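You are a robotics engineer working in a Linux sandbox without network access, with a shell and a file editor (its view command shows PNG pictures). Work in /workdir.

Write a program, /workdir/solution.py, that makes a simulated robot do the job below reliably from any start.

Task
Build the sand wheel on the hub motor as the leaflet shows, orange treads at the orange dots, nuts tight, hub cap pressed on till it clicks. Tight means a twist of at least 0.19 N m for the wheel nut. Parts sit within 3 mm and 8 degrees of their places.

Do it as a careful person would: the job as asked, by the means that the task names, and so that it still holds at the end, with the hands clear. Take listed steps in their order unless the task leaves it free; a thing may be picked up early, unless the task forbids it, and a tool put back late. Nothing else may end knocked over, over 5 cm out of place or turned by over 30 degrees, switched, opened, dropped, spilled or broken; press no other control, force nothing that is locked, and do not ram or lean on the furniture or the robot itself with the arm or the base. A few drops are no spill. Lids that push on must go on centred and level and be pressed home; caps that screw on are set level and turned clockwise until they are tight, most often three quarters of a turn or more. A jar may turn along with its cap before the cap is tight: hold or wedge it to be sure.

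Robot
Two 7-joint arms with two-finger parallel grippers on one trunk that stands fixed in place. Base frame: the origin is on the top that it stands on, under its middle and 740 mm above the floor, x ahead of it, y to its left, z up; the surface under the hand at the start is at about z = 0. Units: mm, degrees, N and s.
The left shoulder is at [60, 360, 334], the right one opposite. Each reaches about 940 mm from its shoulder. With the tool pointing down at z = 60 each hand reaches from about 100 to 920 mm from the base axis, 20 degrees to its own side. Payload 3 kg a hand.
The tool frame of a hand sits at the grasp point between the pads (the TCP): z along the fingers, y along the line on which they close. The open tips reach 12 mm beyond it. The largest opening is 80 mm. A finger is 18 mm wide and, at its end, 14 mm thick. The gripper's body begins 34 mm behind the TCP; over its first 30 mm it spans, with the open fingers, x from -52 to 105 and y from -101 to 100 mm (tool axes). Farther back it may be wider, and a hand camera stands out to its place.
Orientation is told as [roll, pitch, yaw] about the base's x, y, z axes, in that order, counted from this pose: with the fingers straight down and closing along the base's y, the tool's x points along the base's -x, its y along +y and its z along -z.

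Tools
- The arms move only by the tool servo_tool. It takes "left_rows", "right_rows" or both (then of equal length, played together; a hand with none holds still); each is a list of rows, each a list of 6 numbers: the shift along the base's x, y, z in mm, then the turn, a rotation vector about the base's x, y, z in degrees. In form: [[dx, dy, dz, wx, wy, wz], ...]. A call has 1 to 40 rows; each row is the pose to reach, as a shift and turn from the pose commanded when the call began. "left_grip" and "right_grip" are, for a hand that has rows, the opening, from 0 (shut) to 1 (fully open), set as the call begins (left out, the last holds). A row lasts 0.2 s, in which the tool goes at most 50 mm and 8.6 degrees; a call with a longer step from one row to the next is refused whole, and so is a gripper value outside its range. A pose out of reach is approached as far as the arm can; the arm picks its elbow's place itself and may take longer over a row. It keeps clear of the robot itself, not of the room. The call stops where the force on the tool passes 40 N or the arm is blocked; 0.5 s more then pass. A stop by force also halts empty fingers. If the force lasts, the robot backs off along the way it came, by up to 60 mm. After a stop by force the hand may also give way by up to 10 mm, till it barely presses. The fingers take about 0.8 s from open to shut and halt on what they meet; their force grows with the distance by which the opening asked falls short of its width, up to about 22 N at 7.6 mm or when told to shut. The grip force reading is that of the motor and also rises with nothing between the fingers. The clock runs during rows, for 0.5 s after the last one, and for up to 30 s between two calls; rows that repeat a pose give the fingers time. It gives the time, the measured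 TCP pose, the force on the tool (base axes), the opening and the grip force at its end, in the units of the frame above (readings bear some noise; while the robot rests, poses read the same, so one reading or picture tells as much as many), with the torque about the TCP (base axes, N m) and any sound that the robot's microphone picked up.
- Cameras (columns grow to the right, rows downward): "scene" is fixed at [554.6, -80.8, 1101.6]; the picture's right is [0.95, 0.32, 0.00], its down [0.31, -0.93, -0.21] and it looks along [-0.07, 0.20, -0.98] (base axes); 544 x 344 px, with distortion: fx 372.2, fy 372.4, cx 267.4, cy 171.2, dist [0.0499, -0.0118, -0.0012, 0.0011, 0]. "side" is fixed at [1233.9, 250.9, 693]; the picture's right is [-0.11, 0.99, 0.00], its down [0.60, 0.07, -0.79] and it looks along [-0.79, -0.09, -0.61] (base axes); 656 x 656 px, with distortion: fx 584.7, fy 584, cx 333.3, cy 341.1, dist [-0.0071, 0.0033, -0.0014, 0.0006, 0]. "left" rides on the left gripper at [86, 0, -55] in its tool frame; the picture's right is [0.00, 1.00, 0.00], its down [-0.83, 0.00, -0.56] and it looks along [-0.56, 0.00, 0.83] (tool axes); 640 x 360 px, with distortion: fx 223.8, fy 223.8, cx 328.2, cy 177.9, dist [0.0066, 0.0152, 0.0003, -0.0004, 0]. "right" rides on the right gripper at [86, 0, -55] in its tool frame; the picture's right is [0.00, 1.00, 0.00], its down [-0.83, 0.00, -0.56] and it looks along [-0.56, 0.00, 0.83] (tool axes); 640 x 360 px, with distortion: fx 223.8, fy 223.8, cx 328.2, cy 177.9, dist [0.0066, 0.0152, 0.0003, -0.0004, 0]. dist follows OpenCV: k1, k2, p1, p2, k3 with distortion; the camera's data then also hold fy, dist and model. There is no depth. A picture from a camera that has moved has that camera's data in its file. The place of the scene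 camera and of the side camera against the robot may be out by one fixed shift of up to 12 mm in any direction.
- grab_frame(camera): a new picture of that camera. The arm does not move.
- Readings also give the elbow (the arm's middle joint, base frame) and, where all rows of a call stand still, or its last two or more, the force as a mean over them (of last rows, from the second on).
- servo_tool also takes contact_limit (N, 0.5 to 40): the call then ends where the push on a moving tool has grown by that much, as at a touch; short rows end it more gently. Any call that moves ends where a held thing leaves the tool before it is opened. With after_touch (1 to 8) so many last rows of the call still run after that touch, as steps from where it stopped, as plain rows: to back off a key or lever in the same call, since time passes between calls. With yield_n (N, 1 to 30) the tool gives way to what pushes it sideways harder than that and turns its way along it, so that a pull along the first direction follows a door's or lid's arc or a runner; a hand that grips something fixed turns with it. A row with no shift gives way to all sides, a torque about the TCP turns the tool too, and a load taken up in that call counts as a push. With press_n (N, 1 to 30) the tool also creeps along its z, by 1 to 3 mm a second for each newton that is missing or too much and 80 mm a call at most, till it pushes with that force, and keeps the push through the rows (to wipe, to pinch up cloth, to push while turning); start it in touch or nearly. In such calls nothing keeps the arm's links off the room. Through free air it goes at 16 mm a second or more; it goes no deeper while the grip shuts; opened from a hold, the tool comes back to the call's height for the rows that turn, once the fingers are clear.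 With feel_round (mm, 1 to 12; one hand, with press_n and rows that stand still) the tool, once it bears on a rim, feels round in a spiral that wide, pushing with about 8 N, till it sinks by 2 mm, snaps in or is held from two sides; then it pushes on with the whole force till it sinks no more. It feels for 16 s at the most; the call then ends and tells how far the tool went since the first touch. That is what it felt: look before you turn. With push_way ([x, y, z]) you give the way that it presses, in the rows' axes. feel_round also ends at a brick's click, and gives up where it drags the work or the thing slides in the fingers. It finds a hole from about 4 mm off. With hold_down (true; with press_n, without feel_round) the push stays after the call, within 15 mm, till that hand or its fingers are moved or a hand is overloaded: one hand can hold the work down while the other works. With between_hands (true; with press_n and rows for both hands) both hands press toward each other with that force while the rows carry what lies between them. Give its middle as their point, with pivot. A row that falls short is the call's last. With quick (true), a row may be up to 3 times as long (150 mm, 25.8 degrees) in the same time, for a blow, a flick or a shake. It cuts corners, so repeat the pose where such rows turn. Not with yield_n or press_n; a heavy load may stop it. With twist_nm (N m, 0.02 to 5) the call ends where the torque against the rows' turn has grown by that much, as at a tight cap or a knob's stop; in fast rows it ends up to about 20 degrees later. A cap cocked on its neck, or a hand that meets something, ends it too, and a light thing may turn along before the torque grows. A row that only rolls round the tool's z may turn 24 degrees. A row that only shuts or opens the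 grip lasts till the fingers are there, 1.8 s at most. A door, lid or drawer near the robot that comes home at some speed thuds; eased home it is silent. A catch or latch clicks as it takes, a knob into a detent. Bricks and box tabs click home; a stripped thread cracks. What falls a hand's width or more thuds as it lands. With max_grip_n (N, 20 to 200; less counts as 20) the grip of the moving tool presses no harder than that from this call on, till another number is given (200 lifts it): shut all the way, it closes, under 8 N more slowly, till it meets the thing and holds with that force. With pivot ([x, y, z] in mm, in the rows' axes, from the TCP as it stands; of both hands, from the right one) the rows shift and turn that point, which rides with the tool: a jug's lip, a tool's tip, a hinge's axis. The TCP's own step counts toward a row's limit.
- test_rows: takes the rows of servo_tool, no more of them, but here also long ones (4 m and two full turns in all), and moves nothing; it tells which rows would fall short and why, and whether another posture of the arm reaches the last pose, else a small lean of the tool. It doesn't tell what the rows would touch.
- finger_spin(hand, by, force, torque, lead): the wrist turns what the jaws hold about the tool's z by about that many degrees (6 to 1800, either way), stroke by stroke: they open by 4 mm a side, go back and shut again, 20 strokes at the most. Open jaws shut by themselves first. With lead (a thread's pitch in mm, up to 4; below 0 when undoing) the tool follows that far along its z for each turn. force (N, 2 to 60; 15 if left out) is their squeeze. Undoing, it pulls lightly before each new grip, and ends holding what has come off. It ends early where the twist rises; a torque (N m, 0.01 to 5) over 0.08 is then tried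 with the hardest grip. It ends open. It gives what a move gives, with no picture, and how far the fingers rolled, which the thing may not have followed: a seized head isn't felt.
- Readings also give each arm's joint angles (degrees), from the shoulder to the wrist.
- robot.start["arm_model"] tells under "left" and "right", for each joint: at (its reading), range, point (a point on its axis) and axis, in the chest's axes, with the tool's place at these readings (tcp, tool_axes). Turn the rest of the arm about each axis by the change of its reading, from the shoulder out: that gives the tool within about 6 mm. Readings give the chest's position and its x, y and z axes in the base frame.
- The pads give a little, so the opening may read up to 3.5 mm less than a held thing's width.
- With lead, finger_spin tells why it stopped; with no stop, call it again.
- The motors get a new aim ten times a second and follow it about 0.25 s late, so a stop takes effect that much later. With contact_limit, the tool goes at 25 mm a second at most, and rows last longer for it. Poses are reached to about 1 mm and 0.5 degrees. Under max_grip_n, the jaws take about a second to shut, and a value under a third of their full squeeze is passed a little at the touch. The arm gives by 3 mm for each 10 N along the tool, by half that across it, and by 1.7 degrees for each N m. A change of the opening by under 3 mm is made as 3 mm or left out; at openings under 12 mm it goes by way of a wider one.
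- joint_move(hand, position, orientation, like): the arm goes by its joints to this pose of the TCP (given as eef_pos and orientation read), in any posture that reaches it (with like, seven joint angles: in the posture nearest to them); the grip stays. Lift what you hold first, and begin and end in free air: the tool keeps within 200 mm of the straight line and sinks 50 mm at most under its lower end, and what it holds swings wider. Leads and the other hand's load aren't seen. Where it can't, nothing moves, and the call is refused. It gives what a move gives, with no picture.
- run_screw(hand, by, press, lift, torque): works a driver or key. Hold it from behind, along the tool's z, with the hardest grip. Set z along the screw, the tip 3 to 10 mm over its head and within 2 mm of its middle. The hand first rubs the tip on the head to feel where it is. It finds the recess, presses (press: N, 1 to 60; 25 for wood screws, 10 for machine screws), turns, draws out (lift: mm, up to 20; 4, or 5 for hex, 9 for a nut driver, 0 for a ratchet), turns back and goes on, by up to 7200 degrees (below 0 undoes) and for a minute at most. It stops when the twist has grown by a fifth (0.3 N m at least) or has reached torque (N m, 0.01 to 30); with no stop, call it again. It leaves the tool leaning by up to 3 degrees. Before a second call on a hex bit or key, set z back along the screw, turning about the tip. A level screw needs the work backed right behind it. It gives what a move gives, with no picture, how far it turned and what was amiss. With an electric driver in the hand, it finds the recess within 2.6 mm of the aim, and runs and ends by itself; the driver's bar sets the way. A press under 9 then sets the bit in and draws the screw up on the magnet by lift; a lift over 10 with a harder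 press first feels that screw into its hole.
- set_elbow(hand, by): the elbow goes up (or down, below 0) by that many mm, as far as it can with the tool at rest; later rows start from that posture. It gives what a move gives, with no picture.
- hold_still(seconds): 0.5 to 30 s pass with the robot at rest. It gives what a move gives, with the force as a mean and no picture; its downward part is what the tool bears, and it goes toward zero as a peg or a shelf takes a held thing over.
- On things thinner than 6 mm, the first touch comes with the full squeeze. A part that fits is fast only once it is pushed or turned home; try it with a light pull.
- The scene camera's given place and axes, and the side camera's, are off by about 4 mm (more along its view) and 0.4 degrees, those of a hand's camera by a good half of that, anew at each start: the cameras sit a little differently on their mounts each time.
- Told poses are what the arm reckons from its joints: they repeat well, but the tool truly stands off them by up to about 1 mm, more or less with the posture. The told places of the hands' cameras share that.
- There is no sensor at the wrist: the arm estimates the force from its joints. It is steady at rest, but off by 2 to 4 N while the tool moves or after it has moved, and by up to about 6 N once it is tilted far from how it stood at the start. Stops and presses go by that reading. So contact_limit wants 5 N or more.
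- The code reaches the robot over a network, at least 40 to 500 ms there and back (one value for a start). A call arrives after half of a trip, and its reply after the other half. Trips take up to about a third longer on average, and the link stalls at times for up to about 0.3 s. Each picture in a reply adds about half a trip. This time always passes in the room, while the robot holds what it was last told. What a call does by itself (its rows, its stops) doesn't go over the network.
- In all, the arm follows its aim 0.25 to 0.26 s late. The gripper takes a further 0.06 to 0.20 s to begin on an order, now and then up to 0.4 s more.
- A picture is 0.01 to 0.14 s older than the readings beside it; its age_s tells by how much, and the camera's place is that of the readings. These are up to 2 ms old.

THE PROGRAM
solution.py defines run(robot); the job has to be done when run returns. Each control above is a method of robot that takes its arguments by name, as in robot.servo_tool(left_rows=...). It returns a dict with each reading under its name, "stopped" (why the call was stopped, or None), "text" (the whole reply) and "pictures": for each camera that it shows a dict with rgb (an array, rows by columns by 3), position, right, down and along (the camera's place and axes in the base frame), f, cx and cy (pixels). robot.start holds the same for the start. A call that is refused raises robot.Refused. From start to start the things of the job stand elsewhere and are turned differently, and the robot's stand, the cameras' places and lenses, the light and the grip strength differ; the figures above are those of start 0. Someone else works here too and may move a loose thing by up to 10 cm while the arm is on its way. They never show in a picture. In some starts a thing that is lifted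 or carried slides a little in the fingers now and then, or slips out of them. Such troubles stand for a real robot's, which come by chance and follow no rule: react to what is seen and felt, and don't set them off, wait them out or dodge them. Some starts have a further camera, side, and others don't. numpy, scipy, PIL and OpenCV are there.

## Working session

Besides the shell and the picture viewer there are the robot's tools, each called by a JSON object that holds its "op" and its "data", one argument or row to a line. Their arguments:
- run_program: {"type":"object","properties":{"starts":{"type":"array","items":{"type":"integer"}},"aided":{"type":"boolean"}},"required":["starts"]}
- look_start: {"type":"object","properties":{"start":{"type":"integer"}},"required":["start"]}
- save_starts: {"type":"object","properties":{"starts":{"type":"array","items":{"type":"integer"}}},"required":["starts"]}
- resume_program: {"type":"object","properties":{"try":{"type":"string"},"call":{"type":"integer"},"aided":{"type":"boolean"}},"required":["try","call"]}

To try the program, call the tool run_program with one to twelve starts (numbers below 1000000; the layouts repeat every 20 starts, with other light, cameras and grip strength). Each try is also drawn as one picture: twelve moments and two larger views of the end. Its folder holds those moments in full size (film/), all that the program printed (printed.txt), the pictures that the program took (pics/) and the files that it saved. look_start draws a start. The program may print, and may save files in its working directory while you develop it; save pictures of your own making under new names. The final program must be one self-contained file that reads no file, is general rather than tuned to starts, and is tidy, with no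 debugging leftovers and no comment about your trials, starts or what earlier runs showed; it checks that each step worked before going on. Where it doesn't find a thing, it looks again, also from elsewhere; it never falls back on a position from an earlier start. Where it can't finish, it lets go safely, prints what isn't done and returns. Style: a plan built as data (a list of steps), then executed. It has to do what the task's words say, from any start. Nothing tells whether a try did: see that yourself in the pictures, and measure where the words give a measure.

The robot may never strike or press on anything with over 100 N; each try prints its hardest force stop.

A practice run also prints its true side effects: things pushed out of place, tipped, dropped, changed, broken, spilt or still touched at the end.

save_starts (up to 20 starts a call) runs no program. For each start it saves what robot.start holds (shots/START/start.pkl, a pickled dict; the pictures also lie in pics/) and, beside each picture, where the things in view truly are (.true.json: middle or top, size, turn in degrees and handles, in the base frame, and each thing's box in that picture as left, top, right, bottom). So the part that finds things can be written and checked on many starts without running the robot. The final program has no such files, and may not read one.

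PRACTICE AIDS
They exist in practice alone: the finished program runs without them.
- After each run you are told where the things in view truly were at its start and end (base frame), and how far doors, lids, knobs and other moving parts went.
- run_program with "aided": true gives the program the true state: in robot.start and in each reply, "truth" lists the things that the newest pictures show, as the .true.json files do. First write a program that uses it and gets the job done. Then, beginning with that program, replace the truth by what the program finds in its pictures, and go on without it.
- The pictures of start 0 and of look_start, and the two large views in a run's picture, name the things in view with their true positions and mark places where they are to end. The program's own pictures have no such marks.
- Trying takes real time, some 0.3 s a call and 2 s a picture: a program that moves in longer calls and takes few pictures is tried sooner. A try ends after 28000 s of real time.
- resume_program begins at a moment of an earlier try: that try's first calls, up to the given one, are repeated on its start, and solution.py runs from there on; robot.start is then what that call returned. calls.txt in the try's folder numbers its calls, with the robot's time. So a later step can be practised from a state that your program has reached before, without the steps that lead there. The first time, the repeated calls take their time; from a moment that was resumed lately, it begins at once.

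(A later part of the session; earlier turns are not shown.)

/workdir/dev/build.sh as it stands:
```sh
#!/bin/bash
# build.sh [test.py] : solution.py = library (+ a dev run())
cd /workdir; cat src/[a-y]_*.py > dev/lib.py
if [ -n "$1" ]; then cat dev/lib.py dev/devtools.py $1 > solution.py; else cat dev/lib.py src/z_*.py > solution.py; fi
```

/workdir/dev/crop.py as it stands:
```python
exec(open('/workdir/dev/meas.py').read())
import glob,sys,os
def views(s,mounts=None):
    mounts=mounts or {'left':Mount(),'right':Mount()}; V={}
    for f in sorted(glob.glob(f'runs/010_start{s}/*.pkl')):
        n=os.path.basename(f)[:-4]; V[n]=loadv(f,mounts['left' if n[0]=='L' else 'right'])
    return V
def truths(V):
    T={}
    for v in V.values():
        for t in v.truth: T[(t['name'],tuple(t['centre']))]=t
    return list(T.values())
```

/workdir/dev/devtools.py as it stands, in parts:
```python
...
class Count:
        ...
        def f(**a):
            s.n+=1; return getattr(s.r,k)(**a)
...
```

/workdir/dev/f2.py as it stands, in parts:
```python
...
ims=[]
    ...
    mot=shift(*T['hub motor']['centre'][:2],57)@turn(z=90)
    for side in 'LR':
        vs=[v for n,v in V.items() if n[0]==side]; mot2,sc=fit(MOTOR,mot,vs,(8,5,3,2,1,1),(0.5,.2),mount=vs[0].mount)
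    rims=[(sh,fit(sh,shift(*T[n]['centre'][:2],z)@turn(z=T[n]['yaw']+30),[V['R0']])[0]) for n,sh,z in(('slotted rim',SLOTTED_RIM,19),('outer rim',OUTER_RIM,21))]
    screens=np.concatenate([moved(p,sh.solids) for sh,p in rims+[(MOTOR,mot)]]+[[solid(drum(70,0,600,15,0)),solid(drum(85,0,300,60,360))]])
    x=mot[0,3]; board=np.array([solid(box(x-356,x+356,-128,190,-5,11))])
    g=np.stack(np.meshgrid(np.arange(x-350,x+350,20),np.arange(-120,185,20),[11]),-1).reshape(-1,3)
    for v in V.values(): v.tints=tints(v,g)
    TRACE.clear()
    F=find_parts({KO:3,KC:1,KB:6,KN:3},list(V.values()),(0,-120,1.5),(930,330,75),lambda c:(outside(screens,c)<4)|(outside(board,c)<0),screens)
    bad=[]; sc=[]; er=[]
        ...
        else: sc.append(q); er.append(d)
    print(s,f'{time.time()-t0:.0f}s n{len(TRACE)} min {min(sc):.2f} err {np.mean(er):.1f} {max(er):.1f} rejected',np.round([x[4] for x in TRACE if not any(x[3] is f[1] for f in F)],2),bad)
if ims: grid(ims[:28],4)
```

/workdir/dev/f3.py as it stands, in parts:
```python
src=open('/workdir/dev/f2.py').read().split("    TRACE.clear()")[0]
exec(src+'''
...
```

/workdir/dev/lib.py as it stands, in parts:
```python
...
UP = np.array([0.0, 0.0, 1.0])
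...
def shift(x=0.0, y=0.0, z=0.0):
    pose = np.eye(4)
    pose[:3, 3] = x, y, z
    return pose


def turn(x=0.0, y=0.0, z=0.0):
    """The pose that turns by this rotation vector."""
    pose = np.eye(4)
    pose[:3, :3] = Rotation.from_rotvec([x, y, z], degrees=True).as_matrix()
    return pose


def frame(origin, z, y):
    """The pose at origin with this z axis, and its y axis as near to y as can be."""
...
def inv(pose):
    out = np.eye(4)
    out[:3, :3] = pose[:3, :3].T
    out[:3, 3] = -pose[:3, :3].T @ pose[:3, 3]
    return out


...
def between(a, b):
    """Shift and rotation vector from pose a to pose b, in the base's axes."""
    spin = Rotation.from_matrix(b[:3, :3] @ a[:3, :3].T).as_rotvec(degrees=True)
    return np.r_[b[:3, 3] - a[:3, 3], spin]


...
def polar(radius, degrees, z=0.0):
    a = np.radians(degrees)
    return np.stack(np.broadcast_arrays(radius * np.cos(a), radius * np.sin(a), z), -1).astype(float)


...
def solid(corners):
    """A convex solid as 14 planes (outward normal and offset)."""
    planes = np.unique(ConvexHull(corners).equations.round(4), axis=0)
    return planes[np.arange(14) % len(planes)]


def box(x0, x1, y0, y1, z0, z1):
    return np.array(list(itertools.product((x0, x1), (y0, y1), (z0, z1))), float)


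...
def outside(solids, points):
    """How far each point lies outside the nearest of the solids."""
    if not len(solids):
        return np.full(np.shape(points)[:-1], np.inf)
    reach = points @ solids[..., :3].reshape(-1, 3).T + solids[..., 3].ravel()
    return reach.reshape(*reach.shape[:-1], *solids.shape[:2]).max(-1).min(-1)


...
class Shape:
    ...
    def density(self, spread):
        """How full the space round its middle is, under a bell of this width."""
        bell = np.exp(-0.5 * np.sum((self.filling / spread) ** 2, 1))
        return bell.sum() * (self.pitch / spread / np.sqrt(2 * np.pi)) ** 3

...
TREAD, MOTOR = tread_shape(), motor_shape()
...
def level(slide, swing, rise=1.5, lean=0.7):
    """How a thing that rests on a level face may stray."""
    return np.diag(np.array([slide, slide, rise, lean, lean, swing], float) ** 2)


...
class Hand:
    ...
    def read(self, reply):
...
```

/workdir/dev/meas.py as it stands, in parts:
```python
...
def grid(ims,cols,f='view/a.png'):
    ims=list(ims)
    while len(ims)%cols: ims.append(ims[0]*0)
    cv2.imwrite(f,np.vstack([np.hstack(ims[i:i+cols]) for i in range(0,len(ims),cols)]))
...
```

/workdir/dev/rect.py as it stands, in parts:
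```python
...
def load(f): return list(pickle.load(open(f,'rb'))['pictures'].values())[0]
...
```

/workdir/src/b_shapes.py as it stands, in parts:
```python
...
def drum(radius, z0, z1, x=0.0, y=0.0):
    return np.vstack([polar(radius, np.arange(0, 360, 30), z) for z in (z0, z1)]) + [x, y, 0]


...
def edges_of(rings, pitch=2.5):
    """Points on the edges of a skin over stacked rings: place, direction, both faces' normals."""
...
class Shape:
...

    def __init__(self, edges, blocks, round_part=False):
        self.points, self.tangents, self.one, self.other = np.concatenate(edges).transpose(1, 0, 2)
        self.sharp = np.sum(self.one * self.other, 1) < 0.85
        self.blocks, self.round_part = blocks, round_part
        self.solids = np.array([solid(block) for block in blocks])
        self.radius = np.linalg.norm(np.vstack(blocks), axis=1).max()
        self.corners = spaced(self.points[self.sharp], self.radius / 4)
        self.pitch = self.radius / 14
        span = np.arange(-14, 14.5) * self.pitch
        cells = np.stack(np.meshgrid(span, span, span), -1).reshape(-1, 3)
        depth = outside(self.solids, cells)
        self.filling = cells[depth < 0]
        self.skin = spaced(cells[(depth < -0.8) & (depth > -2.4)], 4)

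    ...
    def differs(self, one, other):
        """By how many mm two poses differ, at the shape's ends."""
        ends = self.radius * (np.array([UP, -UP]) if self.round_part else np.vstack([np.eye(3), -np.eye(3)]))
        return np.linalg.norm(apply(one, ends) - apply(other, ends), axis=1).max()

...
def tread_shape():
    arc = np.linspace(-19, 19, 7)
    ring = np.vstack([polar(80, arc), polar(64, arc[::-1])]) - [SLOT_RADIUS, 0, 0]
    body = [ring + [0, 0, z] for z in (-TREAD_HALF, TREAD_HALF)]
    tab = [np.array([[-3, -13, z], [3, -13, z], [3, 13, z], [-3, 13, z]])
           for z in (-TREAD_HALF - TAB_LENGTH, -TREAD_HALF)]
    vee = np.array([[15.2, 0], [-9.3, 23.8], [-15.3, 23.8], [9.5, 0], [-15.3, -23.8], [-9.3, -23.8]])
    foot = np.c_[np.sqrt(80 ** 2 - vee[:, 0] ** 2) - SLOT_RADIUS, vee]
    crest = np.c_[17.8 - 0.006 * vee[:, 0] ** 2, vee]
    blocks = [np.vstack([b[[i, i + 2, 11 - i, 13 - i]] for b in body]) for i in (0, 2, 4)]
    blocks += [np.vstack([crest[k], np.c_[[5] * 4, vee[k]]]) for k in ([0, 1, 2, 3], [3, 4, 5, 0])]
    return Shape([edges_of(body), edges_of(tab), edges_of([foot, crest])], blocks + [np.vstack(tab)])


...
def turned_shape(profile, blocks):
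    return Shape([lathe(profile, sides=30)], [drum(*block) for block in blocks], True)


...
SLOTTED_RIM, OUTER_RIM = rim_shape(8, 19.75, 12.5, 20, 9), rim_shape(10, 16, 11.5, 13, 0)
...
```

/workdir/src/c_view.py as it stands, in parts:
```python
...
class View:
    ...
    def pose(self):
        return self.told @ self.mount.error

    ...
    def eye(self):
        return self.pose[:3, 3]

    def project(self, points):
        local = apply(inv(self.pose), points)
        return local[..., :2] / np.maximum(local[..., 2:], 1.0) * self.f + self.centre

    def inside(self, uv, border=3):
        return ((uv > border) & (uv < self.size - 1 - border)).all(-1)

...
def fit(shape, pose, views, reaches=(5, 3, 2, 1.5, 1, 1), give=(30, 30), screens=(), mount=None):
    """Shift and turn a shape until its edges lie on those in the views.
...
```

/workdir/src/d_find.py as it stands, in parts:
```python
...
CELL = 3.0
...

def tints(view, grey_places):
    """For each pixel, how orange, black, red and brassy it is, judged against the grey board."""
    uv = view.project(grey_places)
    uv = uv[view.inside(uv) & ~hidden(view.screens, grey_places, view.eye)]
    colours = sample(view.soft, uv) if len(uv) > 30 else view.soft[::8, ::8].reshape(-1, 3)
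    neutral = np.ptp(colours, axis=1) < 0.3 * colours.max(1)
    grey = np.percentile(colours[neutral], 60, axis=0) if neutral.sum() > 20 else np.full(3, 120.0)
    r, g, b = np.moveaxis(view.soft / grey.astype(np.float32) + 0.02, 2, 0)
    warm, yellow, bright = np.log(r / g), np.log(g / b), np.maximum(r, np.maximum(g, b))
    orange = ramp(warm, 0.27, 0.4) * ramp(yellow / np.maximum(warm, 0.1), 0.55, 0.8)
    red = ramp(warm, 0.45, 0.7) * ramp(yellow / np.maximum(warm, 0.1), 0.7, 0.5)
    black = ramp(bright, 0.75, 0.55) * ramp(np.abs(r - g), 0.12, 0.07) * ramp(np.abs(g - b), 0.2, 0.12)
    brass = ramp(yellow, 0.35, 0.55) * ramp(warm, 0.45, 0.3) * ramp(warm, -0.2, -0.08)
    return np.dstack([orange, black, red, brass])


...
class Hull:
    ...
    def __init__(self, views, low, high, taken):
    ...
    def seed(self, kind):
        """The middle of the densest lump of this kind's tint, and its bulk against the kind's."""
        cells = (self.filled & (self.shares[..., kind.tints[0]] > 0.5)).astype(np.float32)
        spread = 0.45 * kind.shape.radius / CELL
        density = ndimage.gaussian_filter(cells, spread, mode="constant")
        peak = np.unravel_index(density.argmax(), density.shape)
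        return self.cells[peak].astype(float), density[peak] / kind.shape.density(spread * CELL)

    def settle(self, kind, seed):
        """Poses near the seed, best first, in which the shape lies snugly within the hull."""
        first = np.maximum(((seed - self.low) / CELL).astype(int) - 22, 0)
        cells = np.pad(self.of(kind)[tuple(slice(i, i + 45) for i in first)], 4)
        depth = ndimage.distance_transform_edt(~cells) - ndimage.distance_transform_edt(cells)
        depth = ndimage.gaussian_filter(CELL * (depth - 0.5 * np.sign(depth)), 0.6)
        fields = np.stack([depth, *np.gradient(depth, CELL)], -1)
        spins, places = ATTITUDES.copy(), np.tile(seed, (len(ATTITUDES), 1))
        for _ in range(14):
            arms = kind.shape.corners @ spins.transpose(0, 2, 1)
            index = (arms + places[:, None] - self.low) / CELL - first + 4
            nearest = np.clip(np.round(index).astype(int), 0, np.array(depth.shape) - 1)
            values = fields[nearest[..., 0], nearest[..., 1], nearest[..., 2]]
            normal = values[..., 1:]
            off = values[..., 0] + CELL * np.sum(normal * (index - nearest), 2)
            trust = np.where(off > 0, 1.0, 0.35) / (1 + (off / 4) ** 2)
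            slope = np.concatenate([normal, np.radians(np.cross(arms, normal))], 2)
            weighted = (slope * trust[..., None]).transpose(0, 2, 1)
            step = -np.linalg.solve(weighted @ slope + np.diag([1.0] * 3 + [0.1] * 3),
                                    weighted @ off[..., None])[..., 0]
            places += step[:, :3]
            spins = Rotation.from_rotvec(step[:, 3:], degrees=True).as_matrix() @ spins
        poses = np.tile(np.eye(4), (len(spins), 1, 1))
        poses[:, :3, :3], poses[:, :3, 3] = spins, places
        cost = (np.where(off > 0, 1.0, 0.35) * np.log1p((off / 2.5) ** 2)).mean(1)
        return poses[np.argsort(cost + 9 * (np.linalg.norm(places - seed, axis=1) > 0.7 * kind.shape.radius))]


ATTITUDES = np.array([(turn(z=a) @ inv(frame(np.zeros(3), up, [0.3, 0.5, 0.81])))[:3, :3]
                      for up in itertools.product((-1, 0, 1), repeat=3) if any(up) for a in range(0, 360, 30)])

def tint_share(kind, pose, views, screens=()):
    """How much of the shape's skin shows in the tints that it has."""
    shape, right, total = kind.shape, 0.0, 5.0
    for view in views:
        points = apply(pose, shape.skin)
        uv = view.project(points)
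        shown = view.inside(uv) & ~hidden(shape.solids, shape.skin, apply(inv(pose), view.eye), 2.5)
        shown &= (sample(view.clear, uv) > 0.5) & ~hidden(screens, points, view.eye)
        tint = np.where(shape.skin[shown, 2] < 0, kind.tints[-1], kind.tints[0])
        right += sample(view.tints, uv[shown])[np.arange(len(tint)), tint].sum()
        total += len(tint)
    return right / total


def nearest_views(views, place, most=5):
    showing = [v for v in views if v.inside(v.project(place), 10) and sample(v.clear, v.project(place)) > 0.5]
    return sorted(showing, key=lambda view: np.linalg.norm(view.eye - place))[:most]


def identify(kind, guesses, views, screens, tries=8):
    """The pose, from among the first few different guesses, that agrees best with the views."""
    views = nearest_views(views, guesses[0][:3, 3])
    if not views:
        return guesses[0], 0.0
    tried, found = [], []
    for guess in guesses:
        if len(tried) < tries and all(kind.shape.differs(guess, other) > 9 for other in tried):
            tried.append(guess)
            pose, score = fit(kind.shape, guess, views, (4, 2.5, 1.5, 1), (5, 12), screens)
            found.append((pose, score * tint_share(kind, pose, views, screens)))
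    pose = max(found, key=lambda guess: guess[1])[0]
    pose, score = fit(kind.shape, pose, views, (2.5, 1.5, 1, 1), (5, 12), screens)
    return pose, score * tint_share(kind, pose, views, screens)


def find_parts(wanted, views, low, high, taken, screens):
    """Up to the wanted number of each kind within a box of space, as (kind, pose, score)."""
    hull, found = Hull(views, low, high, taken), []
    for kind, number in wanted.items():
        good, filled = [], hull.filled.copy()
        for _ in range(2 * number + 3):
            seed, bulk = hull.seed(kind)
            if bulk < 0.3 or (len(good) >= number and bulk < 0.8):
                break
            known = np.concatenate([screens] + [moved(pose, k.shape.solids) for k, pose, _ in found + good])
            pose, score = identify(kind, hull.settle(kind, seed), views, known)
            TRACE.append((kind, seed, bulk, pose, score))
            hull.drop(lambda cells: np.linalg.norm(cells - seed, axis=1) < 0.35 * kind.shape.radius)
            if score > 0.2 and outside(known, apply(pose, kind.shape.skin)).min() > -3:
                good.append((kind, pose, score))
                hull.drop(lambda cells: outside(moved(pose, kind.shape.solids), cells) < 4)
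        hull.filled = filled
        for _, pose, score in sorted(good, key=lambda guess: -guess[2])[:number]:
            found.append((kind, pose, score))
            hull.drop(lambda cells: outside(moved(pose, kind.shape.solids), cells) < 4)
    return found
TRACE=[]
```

View /workdir/view/a.png

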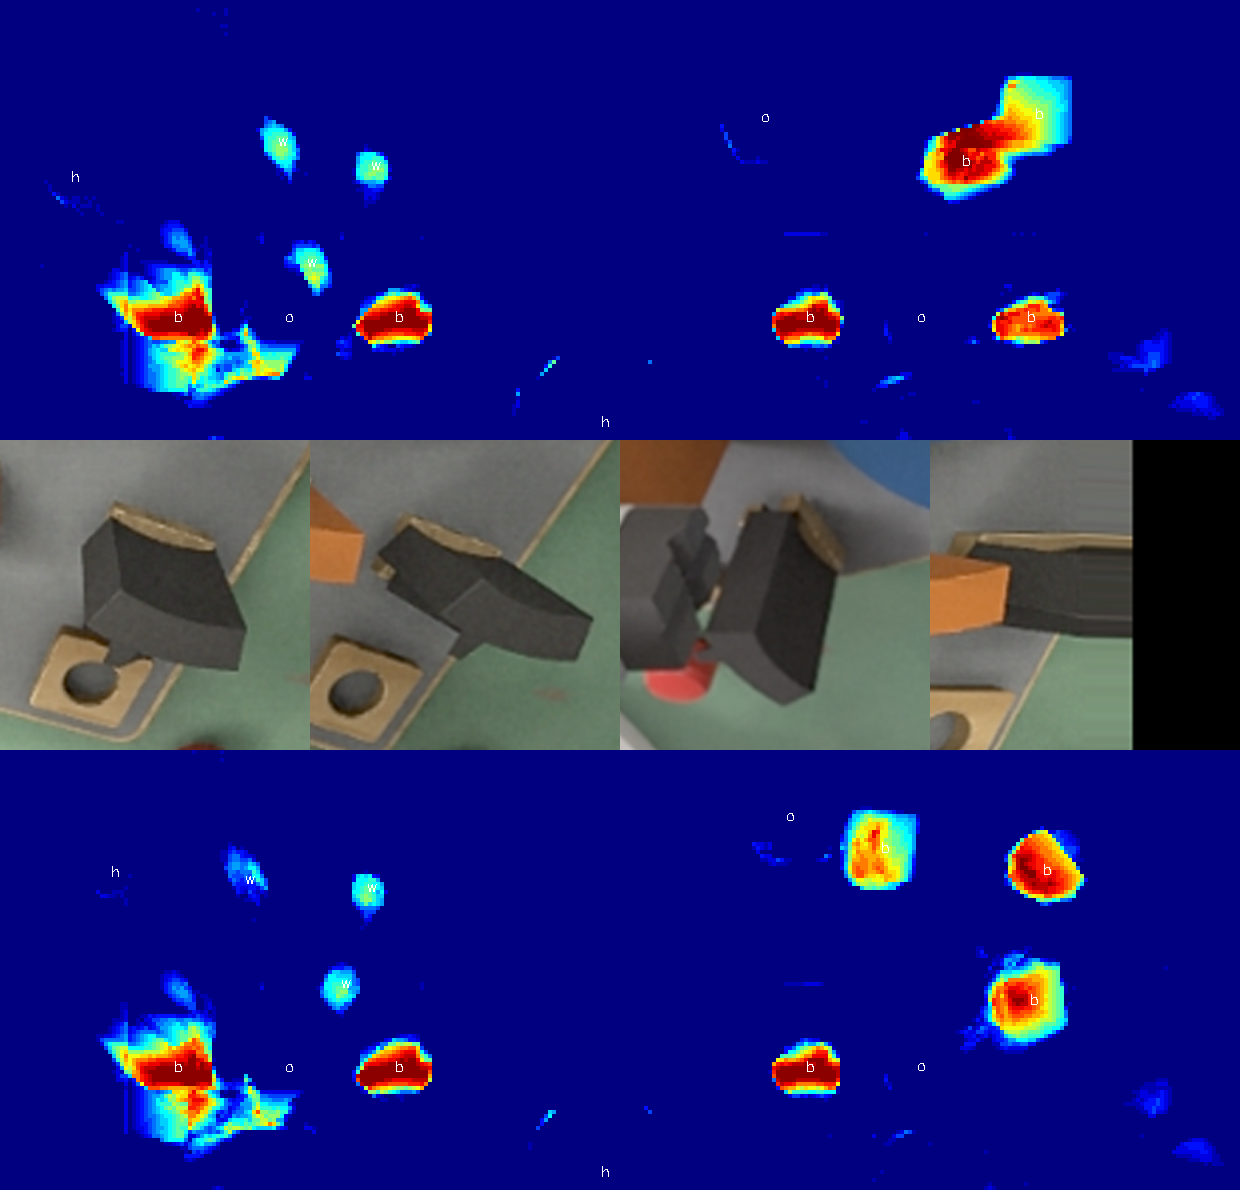

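```bash
cd /workdir && python3 - <<'E'
s=open('src/d_find.py').read()
a=s.index("def tints("); b=s.index("    warm, yellow, bright")
s=s[:a]+'''def board_grey(view, corners):
    """The colour that the grey board has in the light and shade at each pixel."""
    small = cv2.resize(view.soft, None, fx=0.25, fy=0.25, interpolation=cv2.INTER_AREA)
    u, v = np.meshgrid(np.arange(1.5, view.size[0], 4), np.arange(1.5, view.size[1], 4))
    rays = np.stack([u - view.centre[0], v - view.centre[1], 0 * u + view.f], -1) @ view.pose[:3, :3].T
    places = view.eye + rays * (corners[0, 2] - view.eye[2]) / np.minimum(rays[..., 2:], -1e-6)
    neutral = (np.ptp(small, axis=2) < 0.3 * small.max(2)) & (view.clear[::4, ::4] > 0)
    on_board = neutral & (outside(solid(corners)[None], places) < 1)
    grey = np.percentile(small[on_board], 60, axis=0) if on_board.sum() > 100 else np.full(3, 125.0)
    lit, light = small.mean(2) / grey.mean(), np.ones_like(u)
    for _ in range(3):
        plain = on_board & (lit > 0.68 * light) & (lit < 1.4)
        light = (ndimage.gaussian_filter(lit * plain, 4) + 0.02) / (ndimage.gaussian_filter(1.0 * plain, 4) + 0.02)
    return (cv2.resize(np.minimum(light, 1.1), tuple(view.size))[..., None] * grey).astype(np.float32)


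def tints(view, board):
    """For each pixel, how orange, black, red and brassy it is."""
    r, g, b = np.moveaxis(view.soft / board_grey(view, board) + 0.02, 2, 0)
'''+s[b:]
s=s.replace('''        density = ndimage.gaussian_filter(cells, spread, mode="constant")
        peak = np.unravel_index(density.argmax(), density.shape)
        return self.cells[peak].astype(float), density[peak] / kind.shape.density(spread * CELL)
''','''        lump = (ndimage.gaussian_filter(cells, spread, mode="constant")
                - ndimage.gaussian_filter(cells, 2 * spread, mode="constant", truncate=2.5))
        peak = np.unravel_index(lump.argmax(), lump.shape)
        whole = kind.shape.density(spread * CELL) - kind.shape.density(2 * spread * CELL)
        return self.cells[peak].astype(float), lump[peak] / whole
''')
open('src/d_find.py','w').write(s)
s=open('dev/f2.py').read()
s=s.replace("v.tints=tints(v,g)","v.tints=tints(v,box(x-356,x+356,-128,190,11,0))").replace("np.round([x[4] for x in TRACE if not any(x[3] is f[1] for f in F)],2)","[f'{x[0].name[0]}{x[2]:.1f}/{x[4]:.2f}' for x in TRACE if not any(x[3] is f[1] for f in F)]").replace("grid(ims[:28],4)","grid(ims[:28],4,f'view/b{sys.argv[1]}.png')")
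s=s.replace("(0.5,.2),mount","(0.5,.2),mount").replace("(8,5,3,2,1,1)","(12,8,5,3,2,1,1)")
open('dev/f2.py','w').write(s)
E
cat > dev/f2.sh <<'E'
cd /workdir; dev/build.sh dev/t8.py; export OMP_NUM_THREADS=1 OPENBLAS_NUM_THREADS=1; python3 dev/f2.py 1 2 3 5 8 9 > /tmp/a.txt & python3 dev/f2.py 11 13 14 15 16 19; wait; cat /tmp/a.txt
E
bash dev/f2.sh | tr -d "'"
```

```text
11 23s n19 min 0.51 err 0.7 2.0 rejected [w1.1/0.10, w1.0/0.04, w0.9/0.10, w0.9/0.10, w0.8/0.04, w0.8/0.09] [wheel nut [361.0, 186.0, 23.0] t0: d5 t58 dy0 q0.26, wheel nut [307.0, 168.0, 23.0] t0: d5 t60 dy0 q0.24]
13 21s n19 min 0.45 err 0.9 2.3 rejected [w1.2/0.18, w1.1/0.01, w1.0/0.17, w1.0/0.19, w0.9/0.02, w0.9/0.01] []
14 24s n21 min 0.41 err 0.8 1.2 rejected [o0.9/0.23, h0.9/0.20, w1.1/0.01, w1.1/0.20, w1.0/0.09, w1.0/0.16, w0.9/0.03, w0.8/0.01] [hub cap [33.0, 172.0, 12.0] t180: d3 t2 dy0 q0.44]
15 33s n28 min 0.34 err 0.8 1.7 rejected [b1.4/0.16, b1.1/0.17, b1.0/0.16, b1.0/0.16, b1.0/0.16, b1.0/0.16, b1.0/0.16, b1.0/0.16, b1.0/0.16, w1.1/0.19, w1.1/0.03, w1.1/0.09, w1.1/0.17, w1.0/0.17, w1.0/0.18] [black tread [731.0, 245.0, 14.0] t90: d10 t47 dy0 q0.22]
16 22s n20 min 0.49 err 1.0 1.4 rejected [o1.1/0.15, w1.2/0.19, w1.1/0.15, w1.1/0.02, w1.0/0.20, w0.9/0.18, w0.9/0.08] [wheel nut [349.0, 163.0, 23.0] t0: d6 t58 dy0 q0.24]
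19 21s n20 min 0.50 err 1.0 2.0 rejected [o1.0/0.20, w1.1/0.04, w1.1/0.17, w1.1/0.16, w1.0/0.02, w0.9/0.14, w0.9/0.01, w0.9/0.17] [wheel nut [183.0, 230.0, 13.0] t90: d93 t2 dy0 q0.54]
1 28s n23 min 0.49 err 1.0 2.0 rejected [h0.8/0.27, b1.3/0.17, b1.0/0.14, b0.9/0.17, w1.1/0.03, w1.1/0.19, w1.1/0.11, w1.1/0.12, w1.0/0.18, w1.0/0.24] []
2 24s n20 min 0.45 err 1.0 1.9 rejected [b1.0/0.12, w1.2/0.20, w1.1/0.03, w1.0/0.19, w1.0/0.08, w1.0/0.18, w0.9/0.18] [wheel nut [297.0, 174.0, 23.0] t0: d1 t37 dy0 q0.26, wheel nut [170.0, 143.0, 23.0] t0: d6 t130 dy0 q0.24]
3 27s n22 min 0.28 err 1.6 2.6 rejected [b1.0/0.21, b1.0/0.18, b0.8/0.10, w1.3/0.17, w1.2/0.19, w1.1/0.07, w1.1/0.16, w1.1/0.16, w1.1/0.18] [black tread [770.0, 89.0, 41.0] t0: d3 t2 dy2 q0.33, black tread [556.0, 39.0, 40.0] t0: d8 t0 dy1 q0.43, orange tread [599.0, 212.0, 29.0] t0: d4 t0 dy1 q0.40, black tread [866.0, 189.0, 15.0] t90: d3 t77 dy0 q0.28, black tread [655.0, 225.0, 14.0] t90: d6 t89 dy0 q0.35, orange tread [213.0, 89.0, 41.0] t0: d4 t0 dy1 q0.37, wheel nut [302.0, 181.0, 23.0] t0: d1 t19 dy0 q0.27, wheel nut [218.0, 252.0, 12.0] t0: d2 t19 dy0 q0.28, hub cap [138.0, 247.0, 12.0] t180: d6 t55 dy0 q0.28]
5 22s n20 min 0.27 err 1.0 2.5 rejected [h0.9/0.14, w1.3/0.15, w1.1/0.02, w1.1/0.15, w1.0/0.11, w0.9/0.11, w0.9/0.15] [black tread [765.0, 210.0, 29.0] t0: d3 t1 dy0 q0.43, black tread [130.0, 89.0, 41.0] t0: d3 t0 dy0 q0.39, wheel nut [315.0, 152.0, 23.0] t0: d5 t69 dy0 q0.22, hub cap [43.0, 138.0, 12.0] t180: d3 t89 dy0 q0.25]
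8 27s n26 min 0.47 err 0.9 1.9 rejected [o1.8/0.18, o1.4/0.20, o1.4/0.19, o1.3/0.19, o1.3/0.19, o1.3/0.19, o1.3/0.19, b0.9/0.18, w1.2/0.14, w1.2/0.08, w1.1/0.21, w1.1/0.02, w1.0/0.09, w1.0/0.14] [orange tread [621.0, 224.0, 18.0] t104: d152 t0 dy0 q0.58]
9 21s n21 min 0.38 err 1.0 2.7 rejected [h0.9/0.19, b1.6/0.19, w1.1/0.01, w1.0/0.18, w0.9/0.03, w0.9/0.01, w0.9/0.20, w0.8/0.02] [black tread [729.0, 115.0, 31.0] t71: d6 t99 dy0 q0.21, black tread [736.0, 239.0, 14.0] t90: d4 t90 dy0 q0.44]
```

```bash
cd /workdir && python3 - <<'E'
s=open('src/d_find.py').read()
a=s.index("    def settle("); b=s.index("        first = np.maximum")
s=s[:a]+'''    def settle(self, kind, seed, floor=None):
        """Poses near the seed, best first, in which the shape lies snugly within the hull.

        With the height of a floor, only poses in which it rests on that."""
'''+s[b:]
s=s.replace('''        spins, places = ATTITUDES.copy(), np.tile(seed, (len(ATTITUDES), 1))
''','''        ups = kind.shape.rests if floor is not None else [up for up in itertools.product((-1, 0, 1), repeat=3) if any(up)]
        spins = np.array([(turn(z=a) @ inv(frame(np.zeros(3), up, [0.3, 0.5, 0.81])))[:3, :3]
                          for up in ups for a in range(0, 360, 30)])
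        places, damping = np.tile(seed, (len(spins), 1)), np.repeat([1.0, 0.1], 3)
        if floor is not None:
            places[:, 2] = floor - (kind.shape.corners @ spins[:, 2].T).min(0)
            damping[2:5] = 1e6
''').replace("np.diag([1.0] * 3 + [0.1] * 3),\n                                    ","np.diag(damping), ")
a=s.index("ATTITUDES = np.array"); b=s.index("def tint_share")
s=s[:a]+s[b:]
s=s.replace('''        return poses[np.argsort(cost + 9 * (np.linalg.norm(places - seed, axis=1) > 0.7 * kind.shape.radius))]
''','''        best = []
        for i in np.argsort(cost + 9 * (np.linalg.norm(places - seed, axis=1) > 0.7 * kind.shape.radius)):
            if len(best) < len(spins) // 8 and all(kind.shape.differs(poses[i], other) > 7 for other in best):
                best.append(poses[i])
        return best
''')
a=s.index("def identify("); b=s.index("def find_parts")
s=s[:a]+'''def identify(kind, guesses, views, screens):
    """The pose, near one of the guesses, that agrees best with the views, and its score."""
    views = nearest_views(views, guesses[0][:3, 3], 6)
    found = [(guess, 0.0) for guess in guesses]
    for most, number, reaches in ((99, 3, (4, 2, 1.2)), (8, 6, (3, 2, 1.5, 1)), (2, 6, (2, 1.5, 1, 1))):
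        fitted = [fit(kind.shape, pose, views[:number], reaches, (4, 6), screens) for pose, _ in found[:most] if views]
        scored = [(pose, score * tint_share(kind, pose, views[:number], screens)) for pose, score in fitted]
        found = sorted(scored, key=lambda guess: -guess[1]) or found
    return found[0]


'''+s[b:]
s=s.replace("def find_parts(wanted, views, low, high, taken, screens):","def find_parts(wanted, views, low, high, taken, screens, floor):")
s=s.replace("identify(kind, hull.settle(kind, seed), views, known)","identify(kind, hull.settle(kind, seed, floor(seed)) + hull.settle(kind, seed), views, known)")
s=s.replace("< 0.35 * kind.shape.radius)","< 0.5 * kind.shape.radius)").replace("if score > 0.2 and","if score > 0.3 and").replace("(len(good) >= number and bulk < 0.8)","len(good) >= number")
open('src/d_find.py','w').write(s)
s=open('src/b_shapes.py').read()
s=s.replace("def __init__(self, edges, blocks, round_part=False):","def __init__(self, edges, blocks, rests=(UP,), round_part=False):").replace("self.blocks, self.round_part = blocks, round_part","self.blocks, self.rests, self.round_part = blocks, rests, round_part")
s=s.replace("[drum(*block) for block in blocks], True)","[drum(*block) for block in blocks], (UP, -UP, polar(1, 0)), True)")
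s=s.replace("edges_of([foot, crest])], blocks + [np.vstack(tab)])","edges_of([foot, crest])], blocks + [np.vstack(tab)],\n                 [UP, -UP, *polar(1, np.array([0, 180, 71, -71]))])")
open('src/b_shapes.py','w').write(s)
s=open('dev/f2.py').read()
s=s.replace("(outside(board,c)<0),screens)","(outside(board,c)<0),screens,lambda p:11. if outside(board,np.r_[p[:2],5])<0 else 0.)")
s=s.replace("for side in 'LR':\n        vs=[v for n,v in V.items() if n[0]==side]; mot2","for side in 'LR':\n        vs=[v for n,v in V.items() if n[0]==side]\n        if side=='R': fit(SLOTTED_RIM,shift(*T['slotted rim']['centre'][:2],19)@turn(z=T['slotted rim']['yaw']+30),[V[n] for n in('R0','Rc0','Rc1','Rc2')],(12,8,5,3,2,1),(.5,.3),mount=vs[0].mount)\n        mot2").replace("(12,8,5,3,2,1,1)","(12,8,5,3,2,1,1) if side=='L' else (3,2,1,1)")
open('dev/f2.py','w').write(s)
E
bash dev/f2.sh | tr -d "'"
```

```text
11 40s n15 min 0.50 err 0.6 2.1 rejected [w1.1/0.24, w1.0/0.04] []
13 48s n16 min 0.47 err 0.9 2.0 rejected [w1.2/0.20, w1.1/0.01, w1.0/0.16] []
14 42s n13 min 0.40 err 0.7 1.3 rejected [] []
15 44s n13 min 0.47 err 0.6 0.9 rejected [] [hub cap [77.0, 180.0, 14.0] t14: d2 t2 dy0 q0.40]
16 49s n14 min 0.47 err 1.0 1.4 rejected [w1.2/0.20] []
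19 55s n18 min 0.45 err 1.0 2.0 rejected [w1.1/0.02, w1.1/0.19, w1.1/0.18, w1.0/0.05, w0.9/0.23] []
1 39s n13 min 0.49 err 1.0 1.9 rejected [] []
2 43s n13 min 0.47 err 0.9 1.8 rejected [] []
3 102s n28 min 0.30 err 1.2 2.0 rejected [b1.6/0.30, b0.9/0.26, b0.8/0.15, b0.8/0.30, b0.8/0.30, b0.6/0.30, b0.6/0.07, b0.4/0.30, b0.4/0.09, b0.4/0.09, w1.3/0.18, w1.2/0.20, w1.2/0.27, w1.2/0.19, w1.2/0.06, w1.1/0.16, w1.1/0.19, w1.1/0.25] [black tread [556.0, 39.0, 40.0] t0: d7 t1 dy0 q0.37, orange tread [599.0, 212.0, 29.0] t0: d4 t0 dy2 q0.40, black tread [322.0, 43.0, 40.0] t0: d198 t2 dy71 q0.30, wheel nut [302.0, 181.0, 23.0] t0: d106 t1 dy0 q0.40, wheel nut [277.0, 128.0, 23.0] t0: d132 t1 dy0 q0.40, wheel nut [218.0, 252.0, 12.0] t0: d11 t1 dy0 q0.40, hub cap [138.0, 247.0, 12.0] t180: d3 t2 dy0 q0.32]
5 57s n15 min 0.32 err 1.1 1.9 rejected [h1.1/0.26, w1.3/0.16] []
8 42s n13 min 0.40 err 0.8 1.9 rejected [] []
9 46s n14 min 0.38 err 1.0 2.7 rejected [b1.6/0.20] [black tread [736.0, 239.0, 14.0] t90: d4 t91 dy0 q0.41]
```

```bash
cd /workdir && cat > dev/f4.py <<'E'
exec(open('/workdir/dev/crop.py').read())
for s in (3,5):
  V=views(s); T={t['name']:t for t in truths(V)}
  mot=shift(*T['hub motor']['centre'][:2],57)@turn(z=90); rim=shift(*T['slotted rim']['centre'][:2],19)@turn(z=T['slotted rim']['yaw']+30)
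  for n,v in V.items():
    r=pickle.load(open(f'runs/010_start{s}/{n}.pkl','rb')); pic=list(r['pictures'].values())[0]
    o=f"{n} age {pic['age_s']} "
    for sh,p in((MOTOR,mot),(SLOTTED_RIM,rim)):
        if not v.inside(v.project(p[:3,3]),0): o+=' '*45; continue
        q,sc=max((fit(sh,shift(dx,dy)@p,[v],(6,4,3,2,1,1),level(8,1,.01,.01)) for dx in(-5,0,5) for dy in(-5,0,5)),key=lambda x:x[1]); o+=f'{between(p,q)[[0,1,5]]} {sc:.2f} | '
    print(o,between(np.eye(4),inv(v.tool)@v.told)[:3])
E
python3 dev/f4.py; sed -i 's|{x\[0\].name\[0\]}{x\[2\]:.1f}/{x\[4\]:.2f}|{x[0].name[0]}{x[2]:.1f}/{x[4]:.2f}@{x[1].round()}|' dev/f2.py; python3 dev/f2.py 19
```

```text
Lc0 age 0.047                                                                                            [ 86.09  -0.69 -54.4 ]
Lc1 age 0.045                                                                                            [ 86.15   0.68 -54.4 ]
Lc2 age 0.016 [ 1.71 -2.77 -0.32] 0.54 |                                               [ 85.1    0.45 -54.3 ]
Ls0 age 0.044 [-2.75  1.73  0.  ] 0.39 | [-1.77  1.47 -0.27] 0.68 |  [ 85.94   0.55 -54.31]
Ls1 age 0.031 [-2.68  1.08 -0.28] 0.51 | [-1.85  0.87 -0.32] 0.68 |  [ 86.01   0.77 -54.35]
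Ls2 age 0.04 [ 0.33  6.23 -0.34] 0.46 | [-1.67 -0.53 -0.36] 0.73 |  [ 86.04   0.78 -54.49]
Ls3 age 0.028 [-1.36 -0.19 -0.51] 0.53 | [-1.63 -1.99 -0.17] 0.66 |  [ 85.81   0.68 -54.32]
R0 age 0.041 [ 0.04 -3.57  0.05] 0.48 | [ 6.33 -2.55  0.09] 0.45 |  [ 85.7    0.59 -54.7 ]
Rc0 age 0.034 [ 3.83 -7.11 -0.06] 0.36 | [3.51 0.72 0.07] 0.27 |  [ 85.46   0.31 -54.85]
Rc1 age 0.038                                              [ 0.49 -0.94 -0.01] 0.28 |  [ 85.89   0.09 -54.65]
Rc2 age 0.026                                              [-0.73  0.49 -0.18] 0.29 |  [ 85.77  -0.11 -54.8 ]
Rs0 age 0.031                                                                                            [ 85.83   0.43 -54.75]
Rs1 age 0.048 [-1.09 -6.15 -0.01] 0.46 |                                               [ 85.45   0.13 -55.  ]
Rs2 age 0.035 [-0.46 -6.27  0.06] 0.52 |                                               [ 85.61   0.6  -54.9 ]
Rs3 age 0.029                                                                                            [ 85.77   0.13 -54.97]
Rs4 age 0.045                                                                                            [ 85.43   0.75 -54.8 ]
Lc0 age 0.025                                                                                            [ 85.79  -0.16 -54.55]
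Lc1 age 0.026                                                                                            [ 85.57   0.04 -54.4 ]
Lc2 age 0.037 [ 5.63 -1.21  0.38] 0.42 |                                               [ 85.02  -0.4  -54.45]
Ls0 age 0.047 [-8.49 -3.78  0.06] 0.40 | [-3.34 -4.68 -0.21] 0.64 |  [ 85.58   0.17 -54.7 ]
Ls1 age 0.046 [-8.86 -4.69  0.19] 0.55 | [-1.42 -4.04 -0.22] 0.67 |  [ 85.44   0.   -53.94]
Ls2 age 0.024 [-0.87  7.23 -0.07] 0.43 | [-0.52 -4.8  -0.18] 0.74 |  [ 85.52   0.41 -54.23]
Ls3 age 0.037 [-2.56  2.18 -0.3 ] 0.44 | [ 3.02 -4.93  0.01] 0.56 |  [ 85.53   0.2  -54.65]
R0 age 0.053 [-1.53 -3.27 -0.03] 0.58 | [-3.18 -3.6  -0.11] 0.69 |  [ 85.23   0.49 -54.76]
Rc0 age 0.041 [ 7.17 -8.64 -0.17] 0.47 | [ 0.78 -3.19 -0.28] 0.38 |  [ 85.25   0.12 -54.8 ]
Rc1 age 0.035                                              [-3.8   0.27 -0.26] 0.31 |  [ 85.66   0.28 -54.75]
Rc2 age 0.03                                              [-0.19  4.3  -0.23] 0.37 |  [ 86.1   -0.36 -54.75]
Rs0 age 0.046                                                                                            [ 85.75   0.27 -54.6 ]
Rs1 age 0.035 [-1.03 -2.08 -0.06] 0.53 |                                               [ 85.66   0.07 -54.8 ]
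Rs2 age 0.027 [-2.   -2.24 -0.07] 0.54 |                                               [ 85.27   0.15 -54.87]
Rs3 age 0.036                                                                                            [ 85.35   0.11 -54.68]
Rs4 age 0.038                                                                                            [ 85.01  -0.3  -54.75]
19 54s n18 min 0.45 err 1.0 2.0 rejected ['w1.1/0.02@[ 99. 102.  22.]', 'w1.1/0.19@[765. 234.  50.]', 'w1.1/0.18@[648. 249.  34.]', 'w1.0/0.05@[792. 255.   8.]', 'w0.9/0.23@[768. 141.  58.]'] []
```

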